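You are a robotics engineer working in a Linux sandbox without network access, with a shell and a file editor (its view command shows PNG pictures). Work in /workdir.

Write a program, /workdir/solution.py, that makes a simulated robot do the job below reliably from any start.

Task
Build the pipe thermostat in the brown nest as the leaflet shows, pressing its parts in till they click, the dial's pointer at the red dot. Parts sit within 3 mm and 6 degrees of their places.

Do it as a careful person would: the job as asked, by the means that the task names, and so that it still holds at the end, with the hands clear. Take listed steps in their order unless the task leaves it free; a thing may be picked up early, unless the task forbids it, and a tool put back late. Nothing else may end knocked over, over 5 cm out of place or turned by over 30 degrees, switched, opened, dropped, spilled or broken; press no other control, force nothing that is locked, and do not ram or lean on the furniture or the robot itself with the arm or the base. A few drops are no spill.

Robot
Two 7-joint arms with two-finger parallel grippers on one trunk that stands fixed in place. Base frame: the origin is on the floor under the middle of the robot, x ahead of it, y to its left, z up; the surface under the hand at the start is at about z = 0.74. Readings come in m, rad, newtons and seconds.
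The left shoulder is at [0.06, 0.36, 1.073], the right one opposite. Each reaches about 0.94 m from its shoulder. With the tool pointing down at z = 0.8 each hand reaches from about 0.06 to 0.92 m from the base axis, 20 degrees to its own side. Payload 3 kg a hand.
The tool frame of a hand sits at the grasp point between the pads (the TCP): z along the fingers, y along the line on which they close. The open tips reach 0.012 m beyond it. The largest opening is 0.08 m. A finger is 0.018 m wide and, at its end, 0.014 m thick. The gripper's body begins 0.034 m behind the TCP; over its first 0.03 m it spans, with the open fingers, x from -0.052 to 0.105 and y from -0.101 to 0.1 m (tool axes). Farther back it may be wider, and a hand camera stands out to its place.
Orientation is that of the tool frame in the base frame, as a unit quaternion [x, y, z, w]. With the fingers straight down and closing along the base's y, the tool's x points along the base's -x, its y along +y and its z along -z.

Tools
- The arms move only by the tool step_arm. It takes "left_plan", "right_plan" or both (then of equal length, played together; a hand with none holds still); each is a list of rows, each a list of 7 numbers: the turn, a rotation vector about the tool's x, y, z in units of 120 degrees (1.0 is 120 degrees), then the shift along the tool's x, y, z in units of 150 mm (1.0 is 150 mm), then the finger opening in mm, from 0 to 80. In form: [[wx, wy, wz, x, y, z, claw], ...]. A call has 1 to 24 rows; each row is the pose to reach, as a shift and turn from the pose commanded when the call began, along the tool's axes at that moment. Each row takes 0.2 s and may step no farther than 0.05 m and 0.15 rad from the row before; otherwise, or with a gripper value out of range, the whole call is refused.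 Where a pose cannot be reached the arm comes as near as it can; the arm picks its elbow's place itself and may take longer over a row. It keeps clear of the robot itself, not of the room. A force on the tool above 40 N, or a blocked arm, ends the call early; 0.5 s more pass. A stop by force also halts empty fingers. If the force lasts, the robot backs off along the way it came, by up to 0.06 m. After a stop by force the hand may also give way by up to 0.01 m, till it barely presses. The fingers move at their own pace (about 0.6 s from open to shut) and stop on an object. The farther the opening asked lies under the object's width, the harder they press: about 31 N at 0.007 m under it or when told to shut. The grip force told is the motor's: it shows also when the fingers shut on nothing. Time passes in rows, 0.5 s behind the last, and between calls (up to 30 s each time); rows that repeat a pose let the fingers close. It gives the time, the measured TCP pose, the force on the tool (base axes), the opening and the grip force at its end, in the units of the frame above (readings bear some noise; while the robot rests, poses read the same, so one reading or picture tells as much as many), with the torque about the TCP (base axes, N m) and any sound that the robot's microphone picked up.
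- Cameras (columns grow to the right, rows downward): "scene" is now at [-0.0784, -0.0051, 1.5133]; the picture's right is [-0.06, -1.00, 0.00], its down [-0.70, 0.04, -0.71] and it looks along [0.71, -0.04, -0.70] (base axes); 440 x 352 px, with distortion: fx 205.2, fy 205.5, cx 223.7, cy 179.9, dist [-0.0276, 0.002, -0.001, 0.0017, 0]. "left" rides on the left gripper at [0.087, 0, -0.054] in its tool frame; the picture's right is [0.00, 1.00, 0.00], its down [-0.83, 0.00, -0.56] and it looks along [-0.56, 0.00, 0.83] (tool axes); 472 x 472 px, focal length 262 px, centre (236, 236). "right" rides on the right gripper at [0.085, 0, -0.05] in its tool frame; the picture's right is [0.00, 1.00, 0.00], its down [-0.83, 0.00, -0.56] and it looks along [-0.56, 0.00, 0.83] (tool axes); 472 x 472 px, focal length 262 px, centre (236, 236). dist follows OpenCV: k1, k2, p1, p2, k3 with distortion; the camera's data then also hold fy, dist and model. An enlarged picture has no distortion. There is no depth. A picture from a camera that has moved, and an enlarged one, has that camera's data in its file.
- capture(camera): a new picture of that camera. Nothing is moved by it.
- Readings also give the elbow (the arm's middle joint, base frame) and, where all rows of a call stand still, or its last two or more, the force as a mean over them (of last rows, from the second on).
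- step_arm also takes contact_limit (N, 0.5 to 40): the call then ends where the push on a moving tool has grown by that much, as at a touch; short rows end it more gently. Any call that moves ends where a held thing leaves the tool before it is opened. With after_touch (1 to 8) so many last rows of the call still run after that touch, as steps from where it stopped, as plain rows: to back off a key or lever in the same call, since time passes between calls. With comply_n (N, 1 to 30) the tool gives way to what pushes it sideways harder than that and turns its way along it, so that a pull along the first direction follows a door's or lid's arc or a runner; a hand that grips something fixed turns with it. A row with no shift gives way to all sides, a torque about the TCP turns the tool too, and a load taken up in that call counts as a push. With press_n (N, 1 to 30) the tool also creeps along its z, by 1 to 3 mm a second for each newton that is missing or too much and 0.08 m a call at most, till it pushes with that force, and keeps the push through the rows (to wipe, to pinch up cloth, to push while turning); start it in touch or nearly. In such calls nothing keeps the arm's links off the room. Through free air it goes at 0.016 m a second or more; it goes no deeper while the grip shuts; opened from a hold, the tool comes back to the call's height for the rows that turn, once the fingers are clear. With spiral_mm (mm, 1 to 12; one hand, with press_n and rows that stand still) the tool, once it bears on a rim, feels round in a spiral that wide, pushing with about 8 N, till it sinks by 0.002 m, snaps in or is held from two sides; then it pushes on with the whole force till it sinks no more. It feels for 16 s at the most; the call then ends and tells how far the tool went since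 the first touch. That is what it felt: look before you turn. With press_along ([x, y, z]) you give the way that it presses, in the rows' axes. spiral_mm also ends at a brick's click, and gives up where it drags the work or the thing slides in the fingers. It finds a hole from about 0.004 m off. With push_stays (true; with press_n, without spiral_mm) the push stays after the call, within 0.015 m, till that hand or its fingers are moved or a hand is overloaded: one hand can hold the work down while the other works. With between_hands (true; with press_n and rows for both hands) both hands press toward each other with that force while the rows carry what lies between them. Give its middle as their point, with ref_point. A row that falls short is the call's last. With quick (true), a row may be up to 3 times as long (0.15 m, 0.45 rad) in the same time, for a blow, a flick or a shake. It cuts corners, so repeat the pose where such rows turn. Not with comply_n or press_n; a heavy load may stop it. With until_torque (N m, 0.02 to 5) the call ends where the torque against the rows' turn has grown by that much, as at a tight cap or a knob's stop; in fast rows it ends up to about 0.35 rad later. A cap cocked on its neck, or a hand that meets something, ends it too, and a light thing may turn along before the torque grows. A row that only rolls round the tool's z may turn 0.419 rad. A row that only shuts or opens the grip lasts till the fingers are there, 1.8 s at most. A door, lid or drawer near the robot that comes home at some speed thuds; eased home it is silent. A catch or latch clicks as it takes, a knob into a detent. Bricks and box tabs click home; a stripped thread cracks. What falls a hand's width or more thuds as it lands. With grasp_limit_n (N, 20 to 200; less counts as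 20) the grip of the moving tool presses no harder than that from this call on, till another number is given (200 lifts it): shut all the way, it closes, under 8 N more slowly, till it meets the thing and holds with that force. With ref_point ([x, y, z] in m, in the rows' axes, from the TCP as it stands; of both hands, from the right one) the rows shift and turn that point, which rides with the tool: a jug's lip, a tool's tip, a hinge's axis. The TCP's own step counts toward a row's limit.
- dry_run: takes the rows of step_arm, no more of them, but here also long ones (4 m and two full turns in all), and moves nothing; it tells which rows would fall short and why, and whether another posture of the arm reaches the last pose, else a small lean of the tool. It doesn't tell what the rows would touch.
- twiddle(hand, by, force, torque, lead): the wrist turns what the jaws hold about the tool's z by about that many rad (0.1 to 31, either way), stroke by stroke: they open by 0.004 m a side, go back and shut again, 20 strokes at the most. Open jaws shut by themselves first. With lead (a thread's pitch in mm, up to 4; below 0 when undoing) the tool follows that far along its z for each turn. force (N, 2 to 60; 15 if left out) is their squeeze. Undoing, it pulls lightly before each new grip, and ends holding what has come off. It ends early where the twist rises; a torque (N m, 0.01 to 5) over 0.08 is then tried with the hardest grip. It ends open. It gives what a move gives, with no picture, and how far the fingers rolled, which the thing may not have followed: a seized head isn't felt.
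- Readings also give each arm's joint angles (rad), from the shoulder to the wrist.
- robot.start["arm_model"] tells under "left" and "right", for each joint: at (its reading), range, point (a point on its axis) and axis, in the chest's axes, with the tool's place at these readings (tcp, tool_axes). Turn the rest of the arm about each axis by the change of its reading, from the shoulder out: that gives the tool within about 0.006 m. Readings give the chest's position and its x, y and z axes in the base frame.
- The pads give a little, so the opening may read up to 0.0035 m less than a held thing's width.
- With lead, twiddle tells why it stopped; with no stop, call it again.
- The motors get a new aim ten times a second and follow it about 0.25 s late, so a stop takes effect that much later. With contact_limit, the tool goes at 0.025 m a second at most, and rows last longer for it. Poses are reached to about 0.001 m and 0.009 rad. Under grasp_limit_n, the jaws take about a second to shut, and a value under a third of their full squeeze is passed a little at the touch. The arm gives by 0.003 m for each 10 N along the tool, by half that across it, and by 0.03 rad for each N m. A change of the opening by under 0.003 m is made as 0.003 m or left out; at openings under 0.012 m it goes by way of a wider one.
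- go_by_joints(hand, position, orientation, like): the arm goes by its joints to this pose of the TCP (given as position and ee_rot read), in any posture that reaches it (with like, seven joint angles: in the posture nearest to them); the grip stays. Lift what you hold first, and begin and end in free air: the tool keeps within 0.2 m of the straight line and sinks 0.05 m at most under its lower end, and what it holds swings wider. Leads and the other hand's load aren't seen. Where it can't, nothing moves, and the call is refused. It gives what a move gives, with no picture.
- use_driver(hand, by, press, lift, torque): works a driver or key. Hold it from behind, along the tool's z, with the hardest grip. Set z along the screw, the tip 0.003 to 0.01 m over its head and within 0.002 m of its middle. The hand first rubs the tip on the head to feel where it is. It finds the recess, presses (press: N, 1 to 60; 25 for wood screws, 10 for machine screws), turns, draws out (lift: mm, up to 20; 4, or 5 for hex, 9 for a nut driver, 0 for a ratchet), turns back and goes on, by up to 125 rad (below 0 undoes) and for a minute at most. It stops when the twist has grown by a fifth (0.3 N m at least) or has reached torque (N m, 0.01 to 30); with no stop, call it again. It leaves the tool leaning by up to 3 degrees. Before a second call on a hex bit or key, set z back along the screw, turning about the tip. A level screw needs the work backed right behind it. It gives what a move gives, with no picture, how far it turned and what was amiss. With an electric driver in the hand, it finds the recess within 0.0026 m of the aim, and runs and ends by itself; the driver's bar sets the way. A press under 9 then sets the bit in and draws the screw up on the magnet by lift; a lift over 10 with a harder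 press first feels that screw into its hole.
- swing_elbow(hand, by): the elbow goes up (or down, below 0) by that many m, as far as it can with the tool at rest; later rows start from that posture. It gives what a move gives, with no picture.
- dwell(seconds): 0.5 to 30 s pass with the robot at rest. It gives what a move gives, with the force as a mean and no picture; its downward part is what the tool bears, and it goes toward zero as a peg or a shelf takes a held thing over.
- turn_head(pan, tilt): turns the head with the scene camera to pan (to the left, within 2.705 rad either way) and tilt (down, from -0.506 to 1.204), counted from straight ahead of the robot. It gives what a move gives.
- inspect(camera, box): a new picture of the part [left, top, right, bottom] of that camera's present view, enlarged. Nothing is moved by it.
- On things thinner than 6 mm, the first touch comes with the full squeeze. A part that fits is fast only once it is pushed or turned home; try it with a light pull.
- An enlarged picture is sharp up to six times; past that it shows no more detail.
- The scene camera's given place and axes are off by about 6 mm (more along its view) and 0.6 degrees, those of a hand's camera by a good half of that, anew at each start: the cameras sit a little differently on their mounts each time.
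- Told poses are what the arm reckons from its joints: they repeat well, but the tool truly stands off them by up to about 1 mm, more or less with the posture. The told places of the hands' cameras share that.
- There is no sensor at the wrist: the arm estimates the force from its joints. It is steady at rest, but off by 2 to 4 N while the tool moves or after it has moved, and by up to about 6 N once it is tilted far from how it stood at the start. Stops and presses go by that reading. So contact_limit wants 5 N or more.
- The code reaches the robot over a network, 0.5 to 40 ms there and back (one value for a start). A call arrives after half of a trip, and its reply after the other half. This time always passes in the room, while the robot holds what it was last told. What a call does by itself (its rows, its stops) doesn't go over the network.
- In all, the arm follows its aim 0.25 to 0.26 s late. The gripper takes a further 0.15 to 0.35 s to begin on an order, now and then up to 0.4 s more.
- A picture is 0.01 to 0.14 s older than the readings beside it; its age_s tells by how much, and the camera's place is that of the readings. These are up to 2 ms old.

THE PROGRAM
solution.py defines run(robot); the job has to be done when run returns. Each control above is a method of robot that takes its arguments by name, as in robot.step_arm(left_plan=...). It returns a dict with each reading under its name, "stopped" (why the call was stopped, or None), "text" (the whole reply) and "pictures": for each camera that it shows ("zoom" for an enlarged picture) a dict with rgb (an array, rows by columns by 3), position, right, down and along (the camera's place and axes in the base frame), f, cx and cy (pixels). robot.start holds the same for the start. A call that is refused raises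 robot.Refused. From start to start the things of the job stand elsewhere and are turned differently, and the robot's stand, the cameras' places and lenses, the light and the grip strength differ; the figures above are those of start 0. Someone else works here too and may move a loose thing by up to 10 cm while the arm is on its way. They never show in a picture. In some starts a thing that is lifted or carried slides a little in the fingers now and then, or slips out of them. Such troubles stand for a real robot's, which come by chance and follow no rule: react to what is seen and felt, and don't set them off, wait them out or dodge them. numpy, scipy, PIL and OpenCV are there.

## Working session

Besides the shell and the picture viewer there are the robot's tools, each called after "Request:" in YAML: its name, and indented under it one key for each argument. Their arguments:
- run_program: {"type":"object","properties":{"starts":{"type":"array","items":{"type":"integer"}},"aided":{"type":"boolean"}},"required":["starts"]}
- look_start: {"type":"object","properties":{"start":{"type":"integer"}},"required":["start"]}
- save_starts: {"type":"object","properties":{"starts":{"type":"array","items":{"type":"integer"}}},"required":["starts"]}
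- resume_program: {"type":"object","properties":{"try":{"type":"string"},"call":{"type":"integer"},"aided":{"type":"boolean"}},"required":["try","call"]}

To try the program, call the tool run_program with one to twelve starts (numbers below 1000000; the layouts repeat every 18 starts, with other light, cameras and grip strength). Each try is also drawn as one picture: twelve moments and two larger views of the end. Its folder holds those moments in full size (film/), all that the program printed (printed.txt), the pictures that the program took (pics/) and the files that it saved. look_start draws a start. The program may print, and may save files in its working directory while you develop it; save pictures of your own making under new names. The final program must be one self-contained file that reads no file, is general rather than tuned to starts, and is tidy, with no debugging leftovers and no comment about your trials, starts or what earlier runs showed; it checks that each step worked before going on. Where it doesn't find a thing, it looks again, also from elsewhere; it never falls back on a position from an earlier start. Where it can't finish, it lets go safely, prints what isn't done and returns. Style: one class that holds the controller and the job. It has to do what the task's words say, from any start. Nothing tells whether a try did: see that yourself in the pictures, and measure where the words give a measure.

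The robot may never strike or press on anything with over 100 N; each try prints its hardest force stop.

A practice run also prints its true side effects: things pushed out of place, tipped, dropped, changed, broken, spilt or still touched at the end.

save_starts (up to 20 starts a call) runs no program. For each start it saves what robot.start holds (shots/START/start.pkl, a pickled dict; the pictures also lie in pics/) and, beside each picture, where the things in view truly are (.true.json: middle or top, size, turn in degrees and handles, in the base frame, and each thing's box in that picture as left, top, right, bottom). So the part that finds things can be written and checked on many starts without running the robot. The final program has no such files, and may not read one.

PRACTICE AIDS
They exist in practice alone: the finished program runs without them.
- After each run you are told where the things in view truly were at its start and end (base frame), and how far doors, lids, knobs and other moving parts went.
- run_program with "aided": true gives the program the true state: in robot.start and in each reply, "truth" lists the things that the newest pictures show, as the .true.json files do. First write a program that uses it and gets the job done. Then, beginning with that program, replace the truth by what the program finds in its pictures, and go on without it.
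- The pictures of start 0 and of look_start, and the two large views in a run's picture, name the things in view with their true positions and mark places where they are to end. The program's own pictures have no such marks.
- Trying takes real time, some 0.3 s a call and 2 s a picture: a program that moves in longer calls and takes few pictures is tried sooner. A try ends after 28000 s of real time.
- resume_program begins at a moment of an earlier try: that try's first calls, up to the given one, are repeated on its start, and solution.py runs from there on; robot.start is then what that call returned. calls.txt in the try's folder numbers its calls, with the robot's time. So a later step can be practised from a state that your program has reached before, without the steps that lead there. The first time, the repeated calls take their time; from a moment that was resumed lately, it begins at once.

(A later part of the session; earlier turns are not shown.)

```bash
cd /workdir; cat src/h_job.py; cat dev/proxy.py dev/exp4.py dev/inject.py dev/ed.py dev/sumr.py dev/lg.sh
```

```text
    # ------------------------------------------------------------------------ close looks

    def refit(self, part, place, views, axes, spread, others, reaches=(2.5, 1.5, 0.8, 0.5, 0.5)):
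        """Fits a part near a pose; the round dial is also tried turned, for where its pointer shows."""
        found = self.fit(part.form, place, views, axes, spread, others, reaches)
        if part is self.dial:
            spins = [self.fit(part.form, found.place @ pose(turn=Z * yaw * DEG), views, found.place[:3, :3], SPUN, others,
                              (1.2, 0.6)) for yaw in range(0, 360, 8)]
            spun = self.fit(part.form, max(spins, key=lambda fit: fit.support).place, views, axes, spread, others, reaches)
            if spun.support > found.support + 0.04:
                return spun
        return found

    def look_again(self, hand, part):
        """Refits a loose part from close by; tells whether it lies about as it was thought to."""
        where = moved(part.place, part.form.middle)
        view = self.photograph(hand, where, part.form.radius + 0.015)
        others = [self.fingers(hand), *self.things(without=part)]
        found = same = self.refit(part, part.place, [view], np.eye(3), LYING, others, (4, 2.5, 1.5, 0.8, 0.5, 0.5))
        if same.support < 0.8:
            found = max(same, self.recognise(part, view, where, 0.015, others),
                        key=lambda fit: fit.support + 0.05 * (fit is same))
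        unmoved = close(part.place, found.place, 6 * MM, 6 * DEG)
        part.place = found.place if found.support > min(0.55, 0.7 * part.support) else None
        part.support = found.support
        return part.place is not None and unmoved

    def refit_load(self):
        """Finds how the held part sits between the pads, where it may have slid; tells whether it showed."""
        if not self.holding() or self.load.move.rough:
            return False
        load = self.load
        form, tool = load.part.form, self.tool(load.hand)
        view = self.photograph(load.hand, moved(tool @ load.pose, form.middle), form.radius + 0.015)
        others = [self.fingers(load.hand), *self.things()]
        found = self.refit(load.part, tool @ load.pose, [view], tool[:3, :3], HELD, others)
        for doubt, gain, *grid in SLIDES:
            if found.support < doubt * load.support:
                slides = [tool @ pose([x * MM, 0, z * MM], Y * turn * DEG) @ load.pose for x, z, turn in product(*grid)]
                slides.sort(key=lambda slide: -self.fit(form, slide, [view], tool[:3, :3], SLID, others, (3,)).support)
                slid = max((self.fit(form, slide, [view], tool[:3, :3], SLID, others, (4, 2.5, 1.5, 0.8, 0.5, 0.5))
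                            for slide in slides[:18]), key=lambda fit: fit.support)
                found = slid if slid.support > found.support + gain else found
        if found.support > 0.45:
            load.pose, load.support = inverse(tool) @ found.place, found.support
        return found.support > 0.45

    def refit_work(self, hand):
        """Finds the nest from close by, and the shell or cover that sits in it; tells whether the nest showed."""
        nest, base, cover = self.nest, self.base, self.cover
        view = self.photograph(hand, moved(nest.place, [0, 0, 0.02]), 0.08)
        near = [self.fingers(hand)] + ([(self.load.part.form, self.tool(hand) @ self.load.pose)] if self.load else [])
        found = self.fit(nest.form, nest.place, [view], np.eye(3), FIXED, near + self.things(without=nest),
                         (4, 2.5, 1.5, 0.8, 0.5, 0.4))
        if found.support < 0.4:
            return False
        nest.place = found.place
        self.move_frame(nest.place)
        if base.home:
            shell = cover if cover.home else base
            found = self.fit(shell.form, shell.place, [view], np.eye(3), NESTED, near + self.things(without=shell),
                             (1.2, 0.8, 0.5, 0.4))
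            self.move_frame(found.place @ inverse(shell.seat))
        return True

    def move_frame(self, frame):
        self.frame = frame
        for part in self.parts:
            if part.home:
                part.place = self.seat(part)

    def lodged(self, part):
        """The turn of its symmetry with which a part sits about in its seat, or None."""
        return next((turn for turn in part.alike if part.place is not None
                     and close(self.seat(part) @ turn, part.place, 3.5 * MM, (180 if part.clicked else 10) * DEG)), None)

    def check(self, hand, part):
        """Looks at a part that was pressed in; it is home if it clicked, or stays in for two presses, and sits right."""
        self.refit_work(hand)
        seat = self.seat(part)
        view = self.photograph(hand, moved(seat, part.form.middle), part.form.radius + 0.01)
        found = self.refit(part, seat, [view], np.eye(3), SEATED, [self.fingers(hand), *self.things(without=part)])
        shows = found.support > 0.35
        right = close(seat, found.place, 2.5 * MM, (2.5 if part is self.dial else 4) * DEG)
        part.place, part.near, part.support = found.place if shows else None, seat[:3, 3], found.support
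        part.home = (part.clicked or part.presses > 1 or part is self.base) and right if shows else part.clicked
        self.move_frame(self.frame)

    # ----------------------------------------------------------------------------- handling

    def grasp(self, part, move):
        """Closes the fingers on a part; tells whether they hold it, and otherwise leaves them clear of it."""
        hand = move.hand
        part.near = moved(part.place, part.form.middle)
        self.chart()
        self.use(hand)
        self.set_fingers(hand, move.opening)
        if not self.travel(hand, raised(part.place @ move.grip, HOVER)) or not self.look_again(hand, part):
            return False
        origin, part.place = part.place, None
        if self.slide(hand, raised(origin @ move.grip, 0.035), 0.005) and self.lower(hand, origin @ move.grip) < 2.5 * MM:
            self.set_fingers(hand, 0)
            if self.width(hand) > move.width + 3 * MM and not move.rough:
                self.set_fingers(hand, move.opening)
                self.slide(hand, raised(self.aim[hand], 1.3 * MM), 0.002)
                self.set_fingers(hand, 0)
            if self.width(hand) > 6 * MM and (move.rough or abs(self.width(hand) - move.width) < 3 * MM):
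                self.load = Record(hand=hand, part=part, move=move, origin=origin, pose=inverse(move.grip),
                                   width=self.width(hand), support=0.95)
                return True
            self.set_fingers(hand, move.opening)
        self.lift(hand)
        return False

    def let_go(self):
        load, self.load = self.load, None
        self.ease(load.hand)
        self.set_fingers(load.hand, load.move.opening)
        self.lift(load.hand)

    def put_down(self, place):
        """Sets the held part on the bench, if the way there is clear."""
        load, hand, part = self.load, self.load.hand, self.load.part
        if not self.travel(hand, raised(self.leaving(place, True), HOVER)):
            return
        seen = self.refit_load()
        if not self.holding() or not np.isfinite(self.load_efforts([place], [True])[0]):
            return
        target = self.leaving(place, True)
        if self.lower(hand, raised(target, 0.008)) < 2 * MM and self.holding():
            self.lower(hand, raised(target, -MM), 0.002, 6)
        if not self.holding():
            return
        if self.tool(hand)[2, 3] - target[2, 3] < (0.007 if seen else 0.025):
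            part.near = moved(target @ load.pose, part.form.middle)
            part.place, part.support = pose((part.near - moved(place, part.form.middle)) * (1, 1, 0)) @ place, 0.9
            self.let_go()
            part.place = part.place if seen else None
        else:
            cv2.circle(self.ground, [int(k) for k in cells(place[:3, 3])[::-1]], 30, CLUTTER, -1)
            self.lift(hand)

    def press_home(self, place):
        """Feeds the held part into its seat and presses it; tells whether it went all the way."""
        load, hand, part = self.load, self.load.hand, self.load.part

        def short():
            return self.holding() and (self.tool(hand) @ load.pose)[2, 3] - place[2, 3] > 3.2 * MM

        self.clicked = False
        self.slide(hand, raised(place @ inverse(load.pose), -2 * MM), 0.0015, contact_limit=6)
        if short():
            self.push(hand, 7, 8, comply_n=2)
        if short():
            self.refit_load()
        if short():
            self.push(hand, 10, 4, spiral_mm=3)
        if self.holding() and not short():
            self.push(hand, 10 if part is self.base else 28, 12, comply_n=3)
            if not self.clicked and part is not self.base:
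                self.push(hand, 30, 8, comply_n=3)
                self.play(hand, [raised(self.aim[hand], -k * MM) for k in (1, 2, 3, 3)])
        part.clicked |= self.clicked
        if part.clicked or self.holding() and not short():
            part.presses += 1
            return True
        self.ease(hand)
        return False

    def insert(self, place):
        """Takes the held part to its seat and leaves it there, if it goes in."""
        load, hand, part = self.load, self.load.hand, self.load.part
        turn = inverse(self.seat(part)) @ place
        if not self.travel(hand, raised(place @ inverse(load.pose), HOVER)):
            return
        for height in (LOW, ENTRY):
            ready = self.refit_load() and self.refit_work(hand)
            place = self.seat(part) @ turn
            if not (ready and np.isfinite(self.load_efforts([place], [False])[0])
                    and self.lower(hand, raised(place @ inverse(load.pose), height), 0.003) < 2 * MM):
                break
        else:
            if self.press_home(place):
                part.place = place
                self.let_go()
                self.check(hand, part)
                return
        if self.holding():
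            self.lift(hand)

    def adjust(self, part, move):
        """Takes hold of a part that is in its seat, without lifting it, turns it right and presses it if need be."""
        place = self.seat(part) @ self.lodged(part)
        if self.grasp(part, move):
            origin, hand = self.load.origin, move.hand
            turn = Z * np.clip(twist(place @ inverse(origin))[5], -0.5, 0.5)
            self.slide(hand, pose(origin[:3, 3], turn) @ pose(-origin[:3, 3]) @ self.aim[hand], 0.002)
            if not part.clicked:
                self.press_home(place)
            part.place = place
            self.let_go()
            self.check(hand, part)

    def carry(self, part, move):
        """Picks a part and leaves it in its seat or on the bench, unless it gets away."""
        if not self.grasp(part, move):
            return
        part.clicked, part.presses = False, 0
        self.lift(move.hand)
        for attempt in range(6):
            self.refit_load()
            move.ends = move.ends if attempt < 3 else []
            end = self.destination() if self.holding() else None
            if end is None:
                break
            (self.put_down if end.remaining else self.insert)(end.place)
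        if self.holding():
            self.set_aside()
        if self.load is not None:
            self.note_loss()

    def set_aside(self):
        """Lowers a part that fits nowhere, as it hangs, till it or the hand touches the bench, and lets it go."""
        hand, part = self.load.hand, self.load.part
        for spot in [*self.free_spots(part), part.near[:2]]:
            if not self.holding() or self.travel(hand, pose([*spot, TABLE_Z + 0.09], self.aim[hand][:3, :3])):
                break
        if self.holding():
            self.lower(hand, raised(self.aim[hand], TABLE_Z - self.aim[hand][2, 3]), 0.003, 6)
            part.near = self.tool(hand)[:3, 3]
            self.let_go()

    def note_loss(self):
        """The part has left the fingers: it is somewhere below, and it may have moved its neighbours."""
        load, self.load = self.load, None
        load.part.near = self.tool(load.hand)[:3, 3]
        self.lift(load.hand)
        for other in self.parts:
            if not other.home and other.place is not None and np.linalg.norm(other.place[:2, 3] - load.part.near[:2]) < 0.13:
                other.near, other.place = other.place[:3, 3], None

    # ------------------------------------------------------------------------------ the job

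    def shift(self, part):
        """Moves a part to a free place on the bench; tells whether there was a way to try."""
        move = self.plan(part, direct=False)
        if move is not None:
            self.carry(part, move)
        return move is not None

    def make_room(self, part):
        """Clears away the nearest loose neighbour of a part that no hand can get at, or else looks anew."""
        neighbours = [(np.linalg.norm(other.place[:2, 3] - part.place[:2, 3]), k) for k, other in enumerate(self.parts)
                      if other is not part and other.place is not None and not other.home]
        if not any(distance < 0.15 and self.shift(self.parts[k]) for distance, k in sorted(neighbours)):
            self.clutter_height /= 2
            part.near, part.place = part.place[:3, 3], None

    def install(self, part):
        """Gets one part into its seat; tells whether it is there."""
        for other in self.parts:
            for _ in range(2):
                if not other.home and other is not part and self.hemmed_in(other):
                    self.shift(other)
        for _ in range(16):
            if part.place is None and not self.survey([part], self.nest.place[:3, 3] if part.near is None else part.near):
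                return False
            move = self.plan(part)
            if move is None:
                self.make_room(part)
            elif part is not self.base and self.lodged(part) is not None:
                self.adjust(part, move)
            else:
                self.carry(part, move)
            if part.home:
                return True
        return False

    def build(self):
        for hand in HANDS:
            for outlook in [None] + [outlook for outlook in OUTLOOKS if outlook[0] == hand]:
                if (outlook is None or self.go_to(*outlook)) and self.calibrate(hand):
                    break
        self.survey([self.nest, self.leaflet, *self.parts])
        finished = self.nest.place is not None and all(self.install(part) for part in self.parts)
        self.chart()
        for hand in HANDS:
            self.park(hand)
        if finished:
            print("The thermostat is built.")
        else:
            print("Not done; not in place:", ", ".join(part.name for part in self.parts if not part.home))


# ---- development only
import pickle, time, sys
from PIL import Image
class Proxy:
    def __init__(s, robot):
        s._r=robot; s.start=robot.start; s.Refused=robot.Refused; s.n=0; s.f=open('log.txt','w'); s.truth={}
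        s._t(robot.start)
    def _t(s,r):
        for t in r.get('truth') or []: s.truth[t['name']]=t
    def note(s,*a):
        print(*a); print('##',*a,file=s.f,flush=True)
    def __getattr__(s,name):
        def call(**kw):
            s.n+=1
            short={k:(('%d rows last %s'%(len(v),np.round(np.array(v[-1])*[120,120,120,150,150,150,1],1).tolist())) if k.endswith('plan') else np.round(v,3).tolist() if isinstance(v,list) else v) for k,v in kw.items()}
            try: r=getattr(s._r,name)(**kw)
            except s.Refused as e:
                print(s.n,name,short,'REFUSED',e,file=s.f,flush=True); s.n-=1; raise
            s._t(r)
            h=kw.get('hand') or ('left' if 'left_plan' in kw else 'right' if 'right_plan' in kw else None)
            extra=[l for l in r['text'].split('\n') if not l.startswith(('time','left_','right_','chest','head pan','left joints','right joints','stops so','truth'))]
            print(s.n,name,short,'' if h is None or 'time' not in r else '-> t%.1f %s F%s w%.1f g%.0f'%(r['time'],np.round(np.array(r[h+'_position'])*1000,1).tolist(),r[h+'_ft_force'],r[h+'_gripper_width']*1000,r[h+'_finger_force']),'' if name=='inspect' else ' | '.join(extra),file=s.f,flush=True)
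            return r
        return call
def keep(view,name):
    pickle.dump(view,open(name+'.pkl','wb')); Image.fromarray(view.rgb).save(name+'.png')
import traceback, copy
def six(t): return np.round(twist(t)*[1000,1000,1000,57.3,57.3,57.3],2).tolist()
class Dev(ThermostatBuilder):
    k=0; tag=''
    def nm(s,form):
        return next((p.name for p in (s.nest,s.leaflet,*s.parts) if p.form is form),'fingers')
    def fit(s,form,place,views,axes,spread,others=(),reaches=(2.5, 1.5, 0.8, 0.5, 0.5),prior=None):
        r=ThermostatBuilder.fit(s,form,place,views,axes,spread,others,reaches,prior)
        if s.tag and spread is not SLID and spread is not SPUN:
            f=pose(moved(place,form.middle),axes); name=f'fit{s.robot.n:03d}_{s.k}'; s.k+=1
            s.robot.note(name,s.tag,s.nm(form),'s%.2f n%d'%(r.support,r.seen),six(inverse(f)@r.place@inverse(place)@f))
            pickle.dump(dict(tag=s.tag,name=s.nm(form),place=place,view=views[0],axes=axes,spread=spread,others=[(s.nm(o),p) for o,p in others],widths={h:s.width(h) for h in HANDS},tools={h:s.tool(h) for h in HANDS},found=r),open(name+'.pkl','wb'))
        elif s.tag and spread is SLID: s.slid.append(r.support)
        return r
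    def refit_load(s):
        s.slid=[]; before=s.load.pose if s.load else None
        r=ThermostatBuilder.refit_load(s)
        if s.load and s.holding() and not s.load.move.rough and (s.slid or not r): s.robot.note('slid?',r,'best %.2f'%max(s.slid,default=0),None if before is None else six(s.load.pose@inverse(before)))
        return r
    def recognise(s,sought,view,where,radius,others,enough=1.0):
        tag,s.tag=s.tag,''
        r=ThermostatBuilder.recognise(s,sought,view,where,radius,others,enough); s.tag=tag
        s.robot.note('rec',sought.name,np.round(where,3),round(radius,3),'%.2f'%r.support); return r
    def calibrate(s,hand):
        r=ThermostatBuilder.calibrate(s,hand); s.robot.note('calibrate',hand,r,six(s.lens[hand].on_tool)); return r
    def plan(s,part,*a,**k):
        pickle.dump(dict(places=[p.place for p in (s.nest,s.leaflet,*s.parts)],home=[p.home for p in s.parts],ground=cv2.imencode('.png',s.ground)[1],front=s.front,start={k:v for k,v in s.robot.start.items() if k!='truth'},lens=s.lens,frame=s.frame,part=part.name),open(f'world{s.robot.n:03d}.pkl','wb'))
        m=ThermostatBuilder.plan(s,part,*a,**k)
        if m is None: s.robot.note('plan',part.name,'NONE',k); return m
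        t=part.place@m.grip
        s.robot.note('plan',part.name,m.hand,'w%.0f tilt %.0f yaw %.0f'%(m.width*1000,np.degrees(np.arctan2(t[2,0],-t[2,2])),np.degrees(np.arctan2(-t[0,1],t[1,1]))),'ROUGH' if m.rough else 'bench' if m.ends[0].remaining else 'seat',k); return m
    def travel(s,hand,target,*a,**k):
        r=ThermostatBuilder.travel(s,hand,target,*a,**k)
        if not r: s.robot.note('TRAVEL FAILED',hand,six(target))
        return r
    def survey(s,*a,**k):
        r=ThermostatBuilder.survey(s,*a,**k); s.robot.note('survey',r,[p.name for p in a[0] if p.place is None]); return r
    def fit_fallen(s,part,views,where,radius):
        t=time.time(); r=ThermostatBuilder.fit_fallen(s,part,views,where,radius)
        name=f'hunt{s.robot.n:03d}'; pickle.dump(dict(name=part.name,views=views,where=where,radius=radius,places=[p.place for p in (s.nest,s.leaflet,*s.parts)],frame=s.frame,found=r),open(name+'.pkl','wb'))
        s.robot.note(name,part.name,np.round(where,3),round(radius,3),len(views),'e%.0f'%r.evidence,*(['s%.2f n%d'%(r.support,r.seen),np.round(moved(r.place,part.form.middle),3),'up',np.round(r.place[2,:3],2)] if r.evidence else []),'%.0fs'%(time.time()-t)); return r
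    def hunt(s,part,near):
        s.robot.note('strays',[(np.round(w[:2],3).tolist(),round(float(q),3)) for w,q in s.strays if np.linalg.norm(w[:2]-near[:2])<0.3],'near',np.round(near,3)); return ThermostatBuilder.hunt(s,part,near)
    def adjust(s,part,move):
        s.robot.note('ADJUST',part.name); return ThermostatBuilder.adjust(s,part,move)
    def press_home(s,place):
        hand,part=s.load.hand,s.load.part
        r=ThermostatBuilder.press_home(s,place)
        s.robot.note('pressed',part.name,r,'click' if s.clicked else 'NOCLICK','part in frame',six(inverse(s.seat(part))@s.tool(hand)@s.load.pose)); return r
    def destination(s):
        e=ThermostatBuilder.destination(s); s.robot.note('dest',None if e is None else 'seat' if not e.remaining else np.round(e.place[:3,3],3)); return e
def tagged(name):
    g=getattr(Dev,name)
    def f(s,*a,**k):
        tag,s.tag=s.tag,name
        try: return g(s,*a,**k)
        finally: s.tag=tag
    setattr(Dev,name,f)
for n in ('look_again','refit_load','refit_work','check'): tagged(n)
def run(robot):
    robot=Proxy(robot); robot.note=lambda *a: print('##',*a,file=robot.f,flush=True); s=Dev(robot); t=time.time()
    try: s.build()
    except Exception: print(traceback.format_exc()[-900:])
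    print('home',''.join(str(int(p.home)) for p in s.parts),'%.0fs'%(time.time()-t))
class Inject(Dev):
    CHANCE=dict(base=.45,swit=.45,term=.45,pilo=.45,grom=.5,cove=.5,dial=.9)
    def __init__(s,robot):
        Dev.__init__(s,robot); s.rng=np.random.default_rng(int(abs(np.sum(robot.start['pictures']['left']['rgb'].astype(int)))))
        s.todo={p.name for p in s.parts if s.rng.random()<s.CHANCE[p.name[:4]]}
    def insert(s,place):
        load=s.load; hand=load.hand
        if load.part.name not in s.todo: return Dev.insert(s,place)
        s.todo.discard(load.part.name); mode=s.rng.choice(['hover','low','near','near'])
        t=raised(place@inverse(load.pose),HOVER)
        if mode=='near':
            t2=pose([*s.rng.uniform(-.035,.035,2),s.rng.uniform(0.0,.025)])@t@pose(turn=Z*s.rng.uniform(-.5,.5))
            if not s.travel(hand,t2): s.travel(hand,t)
        else: s.travel(hand,t)
        if not s.holding(): return
        if mode=='low' and s.holding(): s.lower(hand,raised(t,LOW-HOVER+0.006))
        s.robot.note('INJECT',load.part.name,mode)
        s.set_fingers(hand,load.move.opening); s.lift(hand); s.set_fingers(hand,0)
Dev0=Dev
def run(robot):
    robot=Proxy(robot); robot.note=lambda *a: print('##',*a,file=robot.f,flush=True); s=Inject(robot); t=time.time()
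    try: s.build()
    except Exception: print(traceback.format_exc()[-900:])
    print('home',''.join(str(int(p.home)) for p in s.parts),'%.0fs'%(time.time()-t))
def sub(f,a,b):
    t=open('/workdir/src/'+f).read(); assert t.count(a)==1,(f,a,t.count(a)); open('/workdir/src/'+f,'w').write(t.replace(a,b))
def cut(f,start,end,new):
    t=open('/workdir/src/'+f).read(); i=t.index(start); j=len(t) if end is None else t.index(end,i+1); open('/workdir/src/'+f,'w').write(t[:i]+new+t[j:])
import sys,glob,re
for d in sorted(glob.glob('/workdir/runs/'+sys.argv[1]+'*')):
    L=open(d+'/log.txt').read().split('\n'); out=[]
    for i,l in enumerate(L):
        if l.startswith('## plan'):
            w=l.split(); m=re.search(r'plan (\w\w\w).*? (left|right|NONE)(?: w(\d+) tilt (\S+) yaw (\S+) (\w+))?',l)
            out.append('|%s %s'%(m[1],'NONE' if m[2]=='NONE' else f'{m[2][0]}{m[3]}/{m[4]}{"" if m[6]=="bench" else m[6][0].upper()}'))
        elif l.startswith('## pressed'):
            v=eval(l[l.index('['):]); out.append(('ok' if ' True' in l else 'STUCK')+('' if 'base' in l or ' click' in l else ' NOCLICK')+'(%.1f %.1f %.1f %.1f°)'%(v[0],v[1],v[2],v[5]))
        elif ' check ' in l and l.startswith('##'): out.append(re.search(r's\d\.\d\d',l)[0]+('/%.1f°'%eval(l[l.index('['):])[5] if 'dial' in l else ''))
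        elif l.startswith('## hunt'): out.append('HUNT<'+l[7:]+'>')
        elif l.startswith('## ADJUST'): out.append('ADJUST')
        elif l.startswith('## INJECT'): out.append('INJECT:'+l.split()[-1]+f'@{i}')
        elif l.startswith('## fit'):
            s=float(re.search(r' s(\d\.\d\d)',l)[1]); v=eval(l[l.index('['):])
            if 'look_again' in l and s<0.7: out.append(f'LOOK{s}@{i}')
            elif 'refit_load' in l and (s<0.55 or max(map(abs,v[:3]))>1.5 or max(map(abs,v[3:]))>4): out.append(f'LOAD{s}{[round(x) for x in v]}@{i}')
            elif 'refit_work nest' in l and s<0.7: out.append(f'NEST{s}@{i}')
        elif l.startswith('## slid'):
            v=eval(l[l.index('['):]) if '[' in l else None
            if v is None or 'False' in l or max(map(abs,v[:3]))>2 or max(map(abs,v[3:]))>4: out.append(f'SLID{v and [round(x) for x in v]}@{i}')
        elif l.startswith('## survey'): out.append('survey' if 'True' in l else 'SURVEY'+l[15:])
        elif l.startswith('## calibrate') and 'False' in l: out.append('CALFAIL')
        elif 'TRAVEL FAILED' in l:
            if not out[-1].startswith('TRAVEL'): out.append(f'TRAVEL@{i}')
        elif 'REFUSED' in l: out.append(f'REFUSED@{i}')
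        elif l.startswith('## dest None'): out.append(f'NODEST@{i}')
        elif 'spiral_mm' in l: out.append(f'spiral@{i}')
        elif "'press_n': 7" in l: out.append('p7')
        elif "'press_n': 30" in l: out.append('P30')
        if not l.startswith('##'):
            if 'heard' in l and 'snap' not in l: out.append(l[l.index('heard'):][:30]+f'@{i}')
            if 'left the tool' in l: out.append(f'DROP@{i}')
            elif 'stopped' in l and 'force on the tool changed' not in l: out.append('STOP:'+l[l.index('stopped'):][8:70]+f'@{i}')
            if 'out of reach' in l: out.append(f'REACH@{i}')
    print(d[-9:],' '.join(out),'\n')
#!/bin/bash
# usage: lg.sh run from to
sed -n "${2:-1},${3:-9999}p" /workdir/runs/$1*/log.txt | grep -v "^[0-9]* inspect" | sed -e "s/'like': \[[^]]*\], //" -e "s/, 'orientation': \[[^]]*\]//" -e "s/step_arm {'\([lr]\)[a-z]*_plan': /\1 /" -e "s/, 'press_along': \[[^]]*\]//" -e "s/go_by_joints {'hand': '\([lr]\)[a-z]*', 'position':/\1 go/" -e "s/rows last //" -e "s/-\?0\.0,/0,/g" -e "s/'//g" | cut -c1-${W:-190}
```

```bash
cd /workdir/dev; cat t_none.py; cat lib.py; cat t_plan.py; cat drops.py; cat resume.py exp6.py; ls ../runs | tail -40 | tr '\n' ' '
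```

```text
from t_plan import *
ims=[]
for f in sys.argv[1:]:
    run,i=f.split(':'); fs=sorted(glob.glob(W+'runs/'+run+'/world*.pkl')); b,p=saved(fs[int(i)]); b.chart(without=p)
    print(f,p.name,np.round(moved(p.place,p.form.middle),3),'leaflet',np.round(b.leaflet.place[:3,3],3))
    for g in p.grips:
        T=(p.place@p.alike[:,None]@g.poses).reshape(-1,4,4); tilt=np.arctan2(T[:,2,0],-T[:,2,2])
        T=T[(np.abs(T[:,2,1])<0.6)&(tilt>-40*DEG)&(tilt<62*DEG)]
        c=b.above(b.heights.coarse,T,g.points.coarse); fi=b.above(b.heights.fine,T,g.points.fine)
        out=[len(T),c.sum(),fi.sum(),(c&fi).sum()]
        if (c&fi).any():
            for h in HANDS:
                j,r=b.postures(h,T[c&fi]); out+=[h,r.sum(),(r&b.arm_clear(h,j)).sum()]
        print('  ',g.width,*out)
    m=moved(p.place,p.form.middle); i,j=cells(m)
    im=np.clip((b.heights.plain-TABLE_Z)*3000,0,255).astype('u1'); im=np.stack([im,im,im],-1); im[b.ground==CLUTTER]=(255,0,0); im[(b.ground==BEHIND)&(im[...,0]==0)]=(0,0,120)
    u,v=cells(moved(p.place,p.form.corners)); im[u,v]=(0,255,0)
    ims.append(cv2.resize(im[i-170:i+130,j-150:j+150],None,fx=1.5,fy=1.5,interpolation=0))
sheet(ims,3)
import sys,pickle,glob,time,os
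from PIL import Image
W='/workdir/'
SRC=['a_geom','a_parts','b_init','d_arm','c_vision']
def source(extra=()):
    names=sorted(f for f in os.listdir(W+'src') if f.endswith('.py'))
    out=''
    for n in names:
        t=open(W+'src/'+n).read()
        out+=('\n\n' if n=='b_init.py' else '\n' if n>'b_init.py' and not n.startswith('z') else '')+t
    return out
exec(source())
class Fake:
    class Refused(Exception): pass
    def __init__(s,start): s.start=start
def rdir(k): return glob.glob(W+f'runs/01[01]_start{k}')[0]
def ld(f): return pickle.load(open(f,'rb'))
def draw(b,form,place,view,others=(),S=1.5,gain=1.3,im=None):
    if im is None: im=cv2.resize((255*(view.rgb/255.)**(1/gain)).astype('u1'),None,fx=S,fy=S,interpolation=cv2.INTER_CUBIC)
    e=b.visible_edges(form,place,view,others)
    for p,s in zip(e.pixels,e.strong):
        cv2.circle(im,tuple((((p+0.5)*S-0.5)*8).astype(int).tolist()),8,(255,0,0) if s else (0,90,255),-1,cv2.LINE_AA,3)
    return im
def sheet(ims,cols,out=W+'view/m.png'):
    h=max(i.shape[0] for i in ims); w=max(i.shape[1] for i in ims)
    A=np.zeros((h*((len(ims)+cols-1)//cols),w*cols,3),'u1')
    for k,i in enumerate(ims): A[k//cols*h:k//cols*h+i.shape[0],k%cols*w:k%cols*w+i.shape[1]]=i
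    Image.fromarray(A).save(out)
np.set_printoptions(suppress=True,linewidth=200)
from lib import *
def world(k):
    d=glob.glob(W+f'runs/01[34]_start{k}')[0]; w=ld(d+'/world.pkl'); b=ThermostatBuilder(Fake(w[3]))
    for p,pl in zip((b.nest,b.leaflet,*b.parts),w[0]): p.place=pl
    b.ground,b.front=w[1],w[2]; b.state=w[5]
    thin=(b.ground==CLUTTER)&(map_grid()[...,1]>-0.42); b.ground[thin]=BARE
    if k==34:
        for i,n in ((2,'white terminal block'),(4,'black cable grommet')):
            p=b.parts[i]; t=w[4][n]; p.place=resting(p.form,p.rests[0],t['centre'],t['yaw']*DEG)
    return b
def saved(f):
    w=ld(f); b=ThermostatBuilder(Fake(w['start']))
    for p,pl in zip((b.nest,b.leaflet,*b.parts),w['places']): p.place=pl
    for p,h in zip(b.parts,w['home']): p.home=h
    b.ground=cv2.imdecode(w['ground'],0); b.front=w['front']; b.lens=w['lens']; b.frame=w['frame']; b.chart()
    return b,next(p for p in b.parts if p.name==w['part'])
def desc(t): return '%d/%d'%(np.degrees(np.arctan2(t[2,0],-t[2,2])).round(),np.degrees(np.arctan2(-t[0,1],t[1,1])).round())
class Sim(ThermostatBuilder):
    def carry(s,p,m):
        s.load=Record(hand=m.hand,part=p,pose=inverse(m.grip),move=m,origin=p.place); src=p.place@m.grip; p.place=None
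        e=s.destination(); s.load=None
        s.line+=' [%s %s w%.0f %s>%s %s]'%(p.name[:3],m.hand[0],m.width*1000,desc(src),desc(e.place@m.grip),'ROUGH' if m.rough else '' if e.remaining else 'SEAT')
        p.place=e.place; p.home=not e.remaining
    def survey(s,*a): s.line+=' STUCK '+a[0][0].name; return False
if __name__=='__main__':
  for k in map(int,sys.argv[1:]):
    b=world(k); b.__class__=Sim; b.line=f'{k}:'; t0=time.time()
    ok=all(b.install(p) for p in b.parts)
    print(b.line,ok,'%.0fs'%(time.time()-t0),flush=True)
import glob,re,sys
for d in sorted(sum([glob.glob('/workdir/runs/'+a+'_*') for a in sys.argv[1:]],[])):
    try: L=open(d+'/log.txt').read().split('\n')
    except: continue
    plan=''; n=0; out=[]; g='';t0=0; prev=0; fresh=False
    for i,l in enumerate(L):
        if l.startswith('## plan'): plan=' '.join(l.split()[2:3]+[w for w in l.split() if re.match(r'w\d+',w)]); fresh=True
        m=re.search(r'-> t([\d.]+).* w([\d.]+) g(\d+)',l)
        if m and fresh and int(m[3])>15 and float(m[2])>5: n+=1; g=m[3]; t0=float(m[1]); fresh=False
        if 'left the tool' in l: out.append(f"#{n} {plan} {l.split()[1][:4]} +{float(m[1])-t0:.1f}s")
    print(d[14:],'grips',n,'g',g,out)
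class Resumed:
    def __init__(s,robot,w):
        s._r=robot; s.Refused=robot.Refused; s.start={**w['start'],**{k:v for k,v in robot.start.items() if k!='pictures'},'pictures':w['start']['pictures'],'arm_model':w['start']['arm_model']}
    def __getattr__(s,n): return getattr(s._r,n)
def restored(robot,path,cls):
    w=pickle.load(open('/workdir/runs/'+path,'rb'))
    robot=Proxy(Resumed(robot,w)); robot.note=lambda *a: print('##',*a,file=robot.f,flush=True); s=cls(robot)
    for p,pl in zip((s.nest,s.leaflet,*s.parts),w['places']): p.place=pl; p.support=0.9
    for p,h in zip(s.parts,w['home']): p.home=h
    s.ground=cv2.imdecode(w['ground'],0); s.front=w['front']; s.lens=w['lens']; s.frame=w['frame']; s.chart()
    for l in s.lens.values(): l.tint=getattr(l,'tint',np.zeros(3))
    s.opening={h:s.width(h) for h in HANDS}
    return s
def go_on(robot,path,lost=None,stop=None,cls=Dev):
    s=restored(robot,path,cls); t=time.time()
    try:
        if lost:
            part=next(p for p in s.parts if p.name==lost[0]); part.place=None; s.load=Record(part=part,hand=lost[1]); s.opening[lost[1]]=0; s.chart(); s.note_loss()
            s.survey([part],part.near)
        for p in s.parts:
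            if not p.home and not s.install(p) or p.name==stop: break
    except Exception: print(traceback.format_exc()[-900:])
    print('home',''.join(str(int(p.home)) for p in s.parts),'%.0fs'%(time.time()-t))
def run(robot): go_on(robot,'022_start44/world283.pkl',('dial','right'),'dial')
016_start18 017_start18 018_start18 019_start36 019_start37 019_start38 019_start39 020_start37 021_start36 021_start37 021_start38 021_start39 022_start40 022_start41 022_start42 022_start43 022_start44 022_start45 022_start46 022_start47 023_start43 024_start41 025_start44 026_start44 027_start48 027_start49 027_start50 027_start51 027_start52 027_start53 027_start54 027_start55 028_start56 028_start57 028_start58 028_start59 028_start60 028_start61 028_start62 028_start70 
```

View /workdir/start0/pics/000_scene.png

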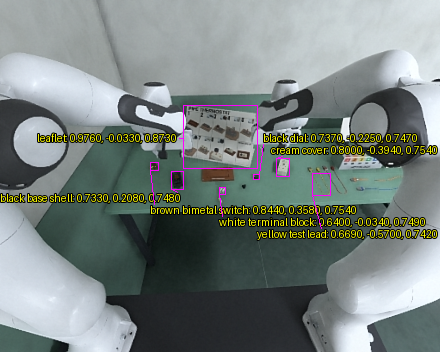

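```bash
cd /workdir; rm -rf src_v3; cp -r src src_v3; cd dev; python drops.py 019 021 022 027 028 | cut -c1-260
```

```text
019_start36 grips 1 g 34 []
019_start37 grips 6 g 38 []
019_start38 grips 1 g 30 []
019_start39 grips 2 g 32 []
021_start36 grips 21 g 34 []
021_start37 grips 12 g 37 []
021_start38 grips 11 g 30 []
021_start39 grips 13 g 32 []
022_start40 grips 14 g 43 ['#6 terminal w18 go_b +4.2s', '#8 pilot w12 go_b +4.8s']
022_start41 grips 2 g 40 ['#2 base w45 go_b +8.1s']
022_start42 grips 13 g 28 []
022_start43 grips 18 g 38 []
022_start44 grips 13 g 45 ['#13 dial w31 go_b +4.9s']
022_start45 grips 17 g 28 ['#5 switch w40 step +1.5s', '#10 pilot w12 go_b +5.0s', '#12 pilot w12 go_b +4.9s']
022_start46 grips 13 g 33 []
022_start47 grips 18 g 32 ['#5 terminal w30 step +9.5s', '#8 terminal w18 go_b +7.8s', '#17 dial w31 go_b +4.4s']
027_start48 grips 15 g 40 ['#4 switch w40 step +1.6s', '#8 pilot w12 go_b +9.4s', '#12 cover w52 step +1.8s']
027_start49 grips 11 g 39 []
027_start50 grips 6 g 30 ['#1 base w45 go_b +4.8s']
027_start51 grips 13 g 34 []
027_start52 grips 16 g 40 ['#1 base w45 go_b +8.8s']
027_start53 grips 3 g 43 ['#1 base w45 step +1.4s']
027_start54 grips 1 g 31 ['#1 base w45 go_b +7.9s']
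027_start55 grips 20 g 39 ['#2 base w45 go_b +3.8s', '#10 pilot w12 go_b +5.0s']
028_start56 grips 13 g 31 []
028_start57 grips 14 g 32 []
028_start58 grips 10 g 36 []
028_start59 grips 23 g 31 ['#2 switch w40 go_b +7.7s', '#15 cover w52 step +1.7s', '#17 cover w59 step +1.1s', '#20 cover w59 step +1.5s']
028_start60 grips 18 g 44 ['#2 switch w44 go_b +6.0s', '#6 terminal w30 go_b +7.6s']
028_start61 grips 15 g 39 ['#2 switch w40 step +1.8s', '#14 cover w55 go_b +3.6s']
028_start62 grips 16 g 37 []
028_start70 grips 16 g 35 ['#1 base w45 go_b +8.0s', '#2 base w45 step +6.2s', '#4 switch w44 go_b +4.9s', '#5 switch w40 step +1.6s', '#7 switch w40 step +1.8s', '#8 switch w40 step +2.0s']
```

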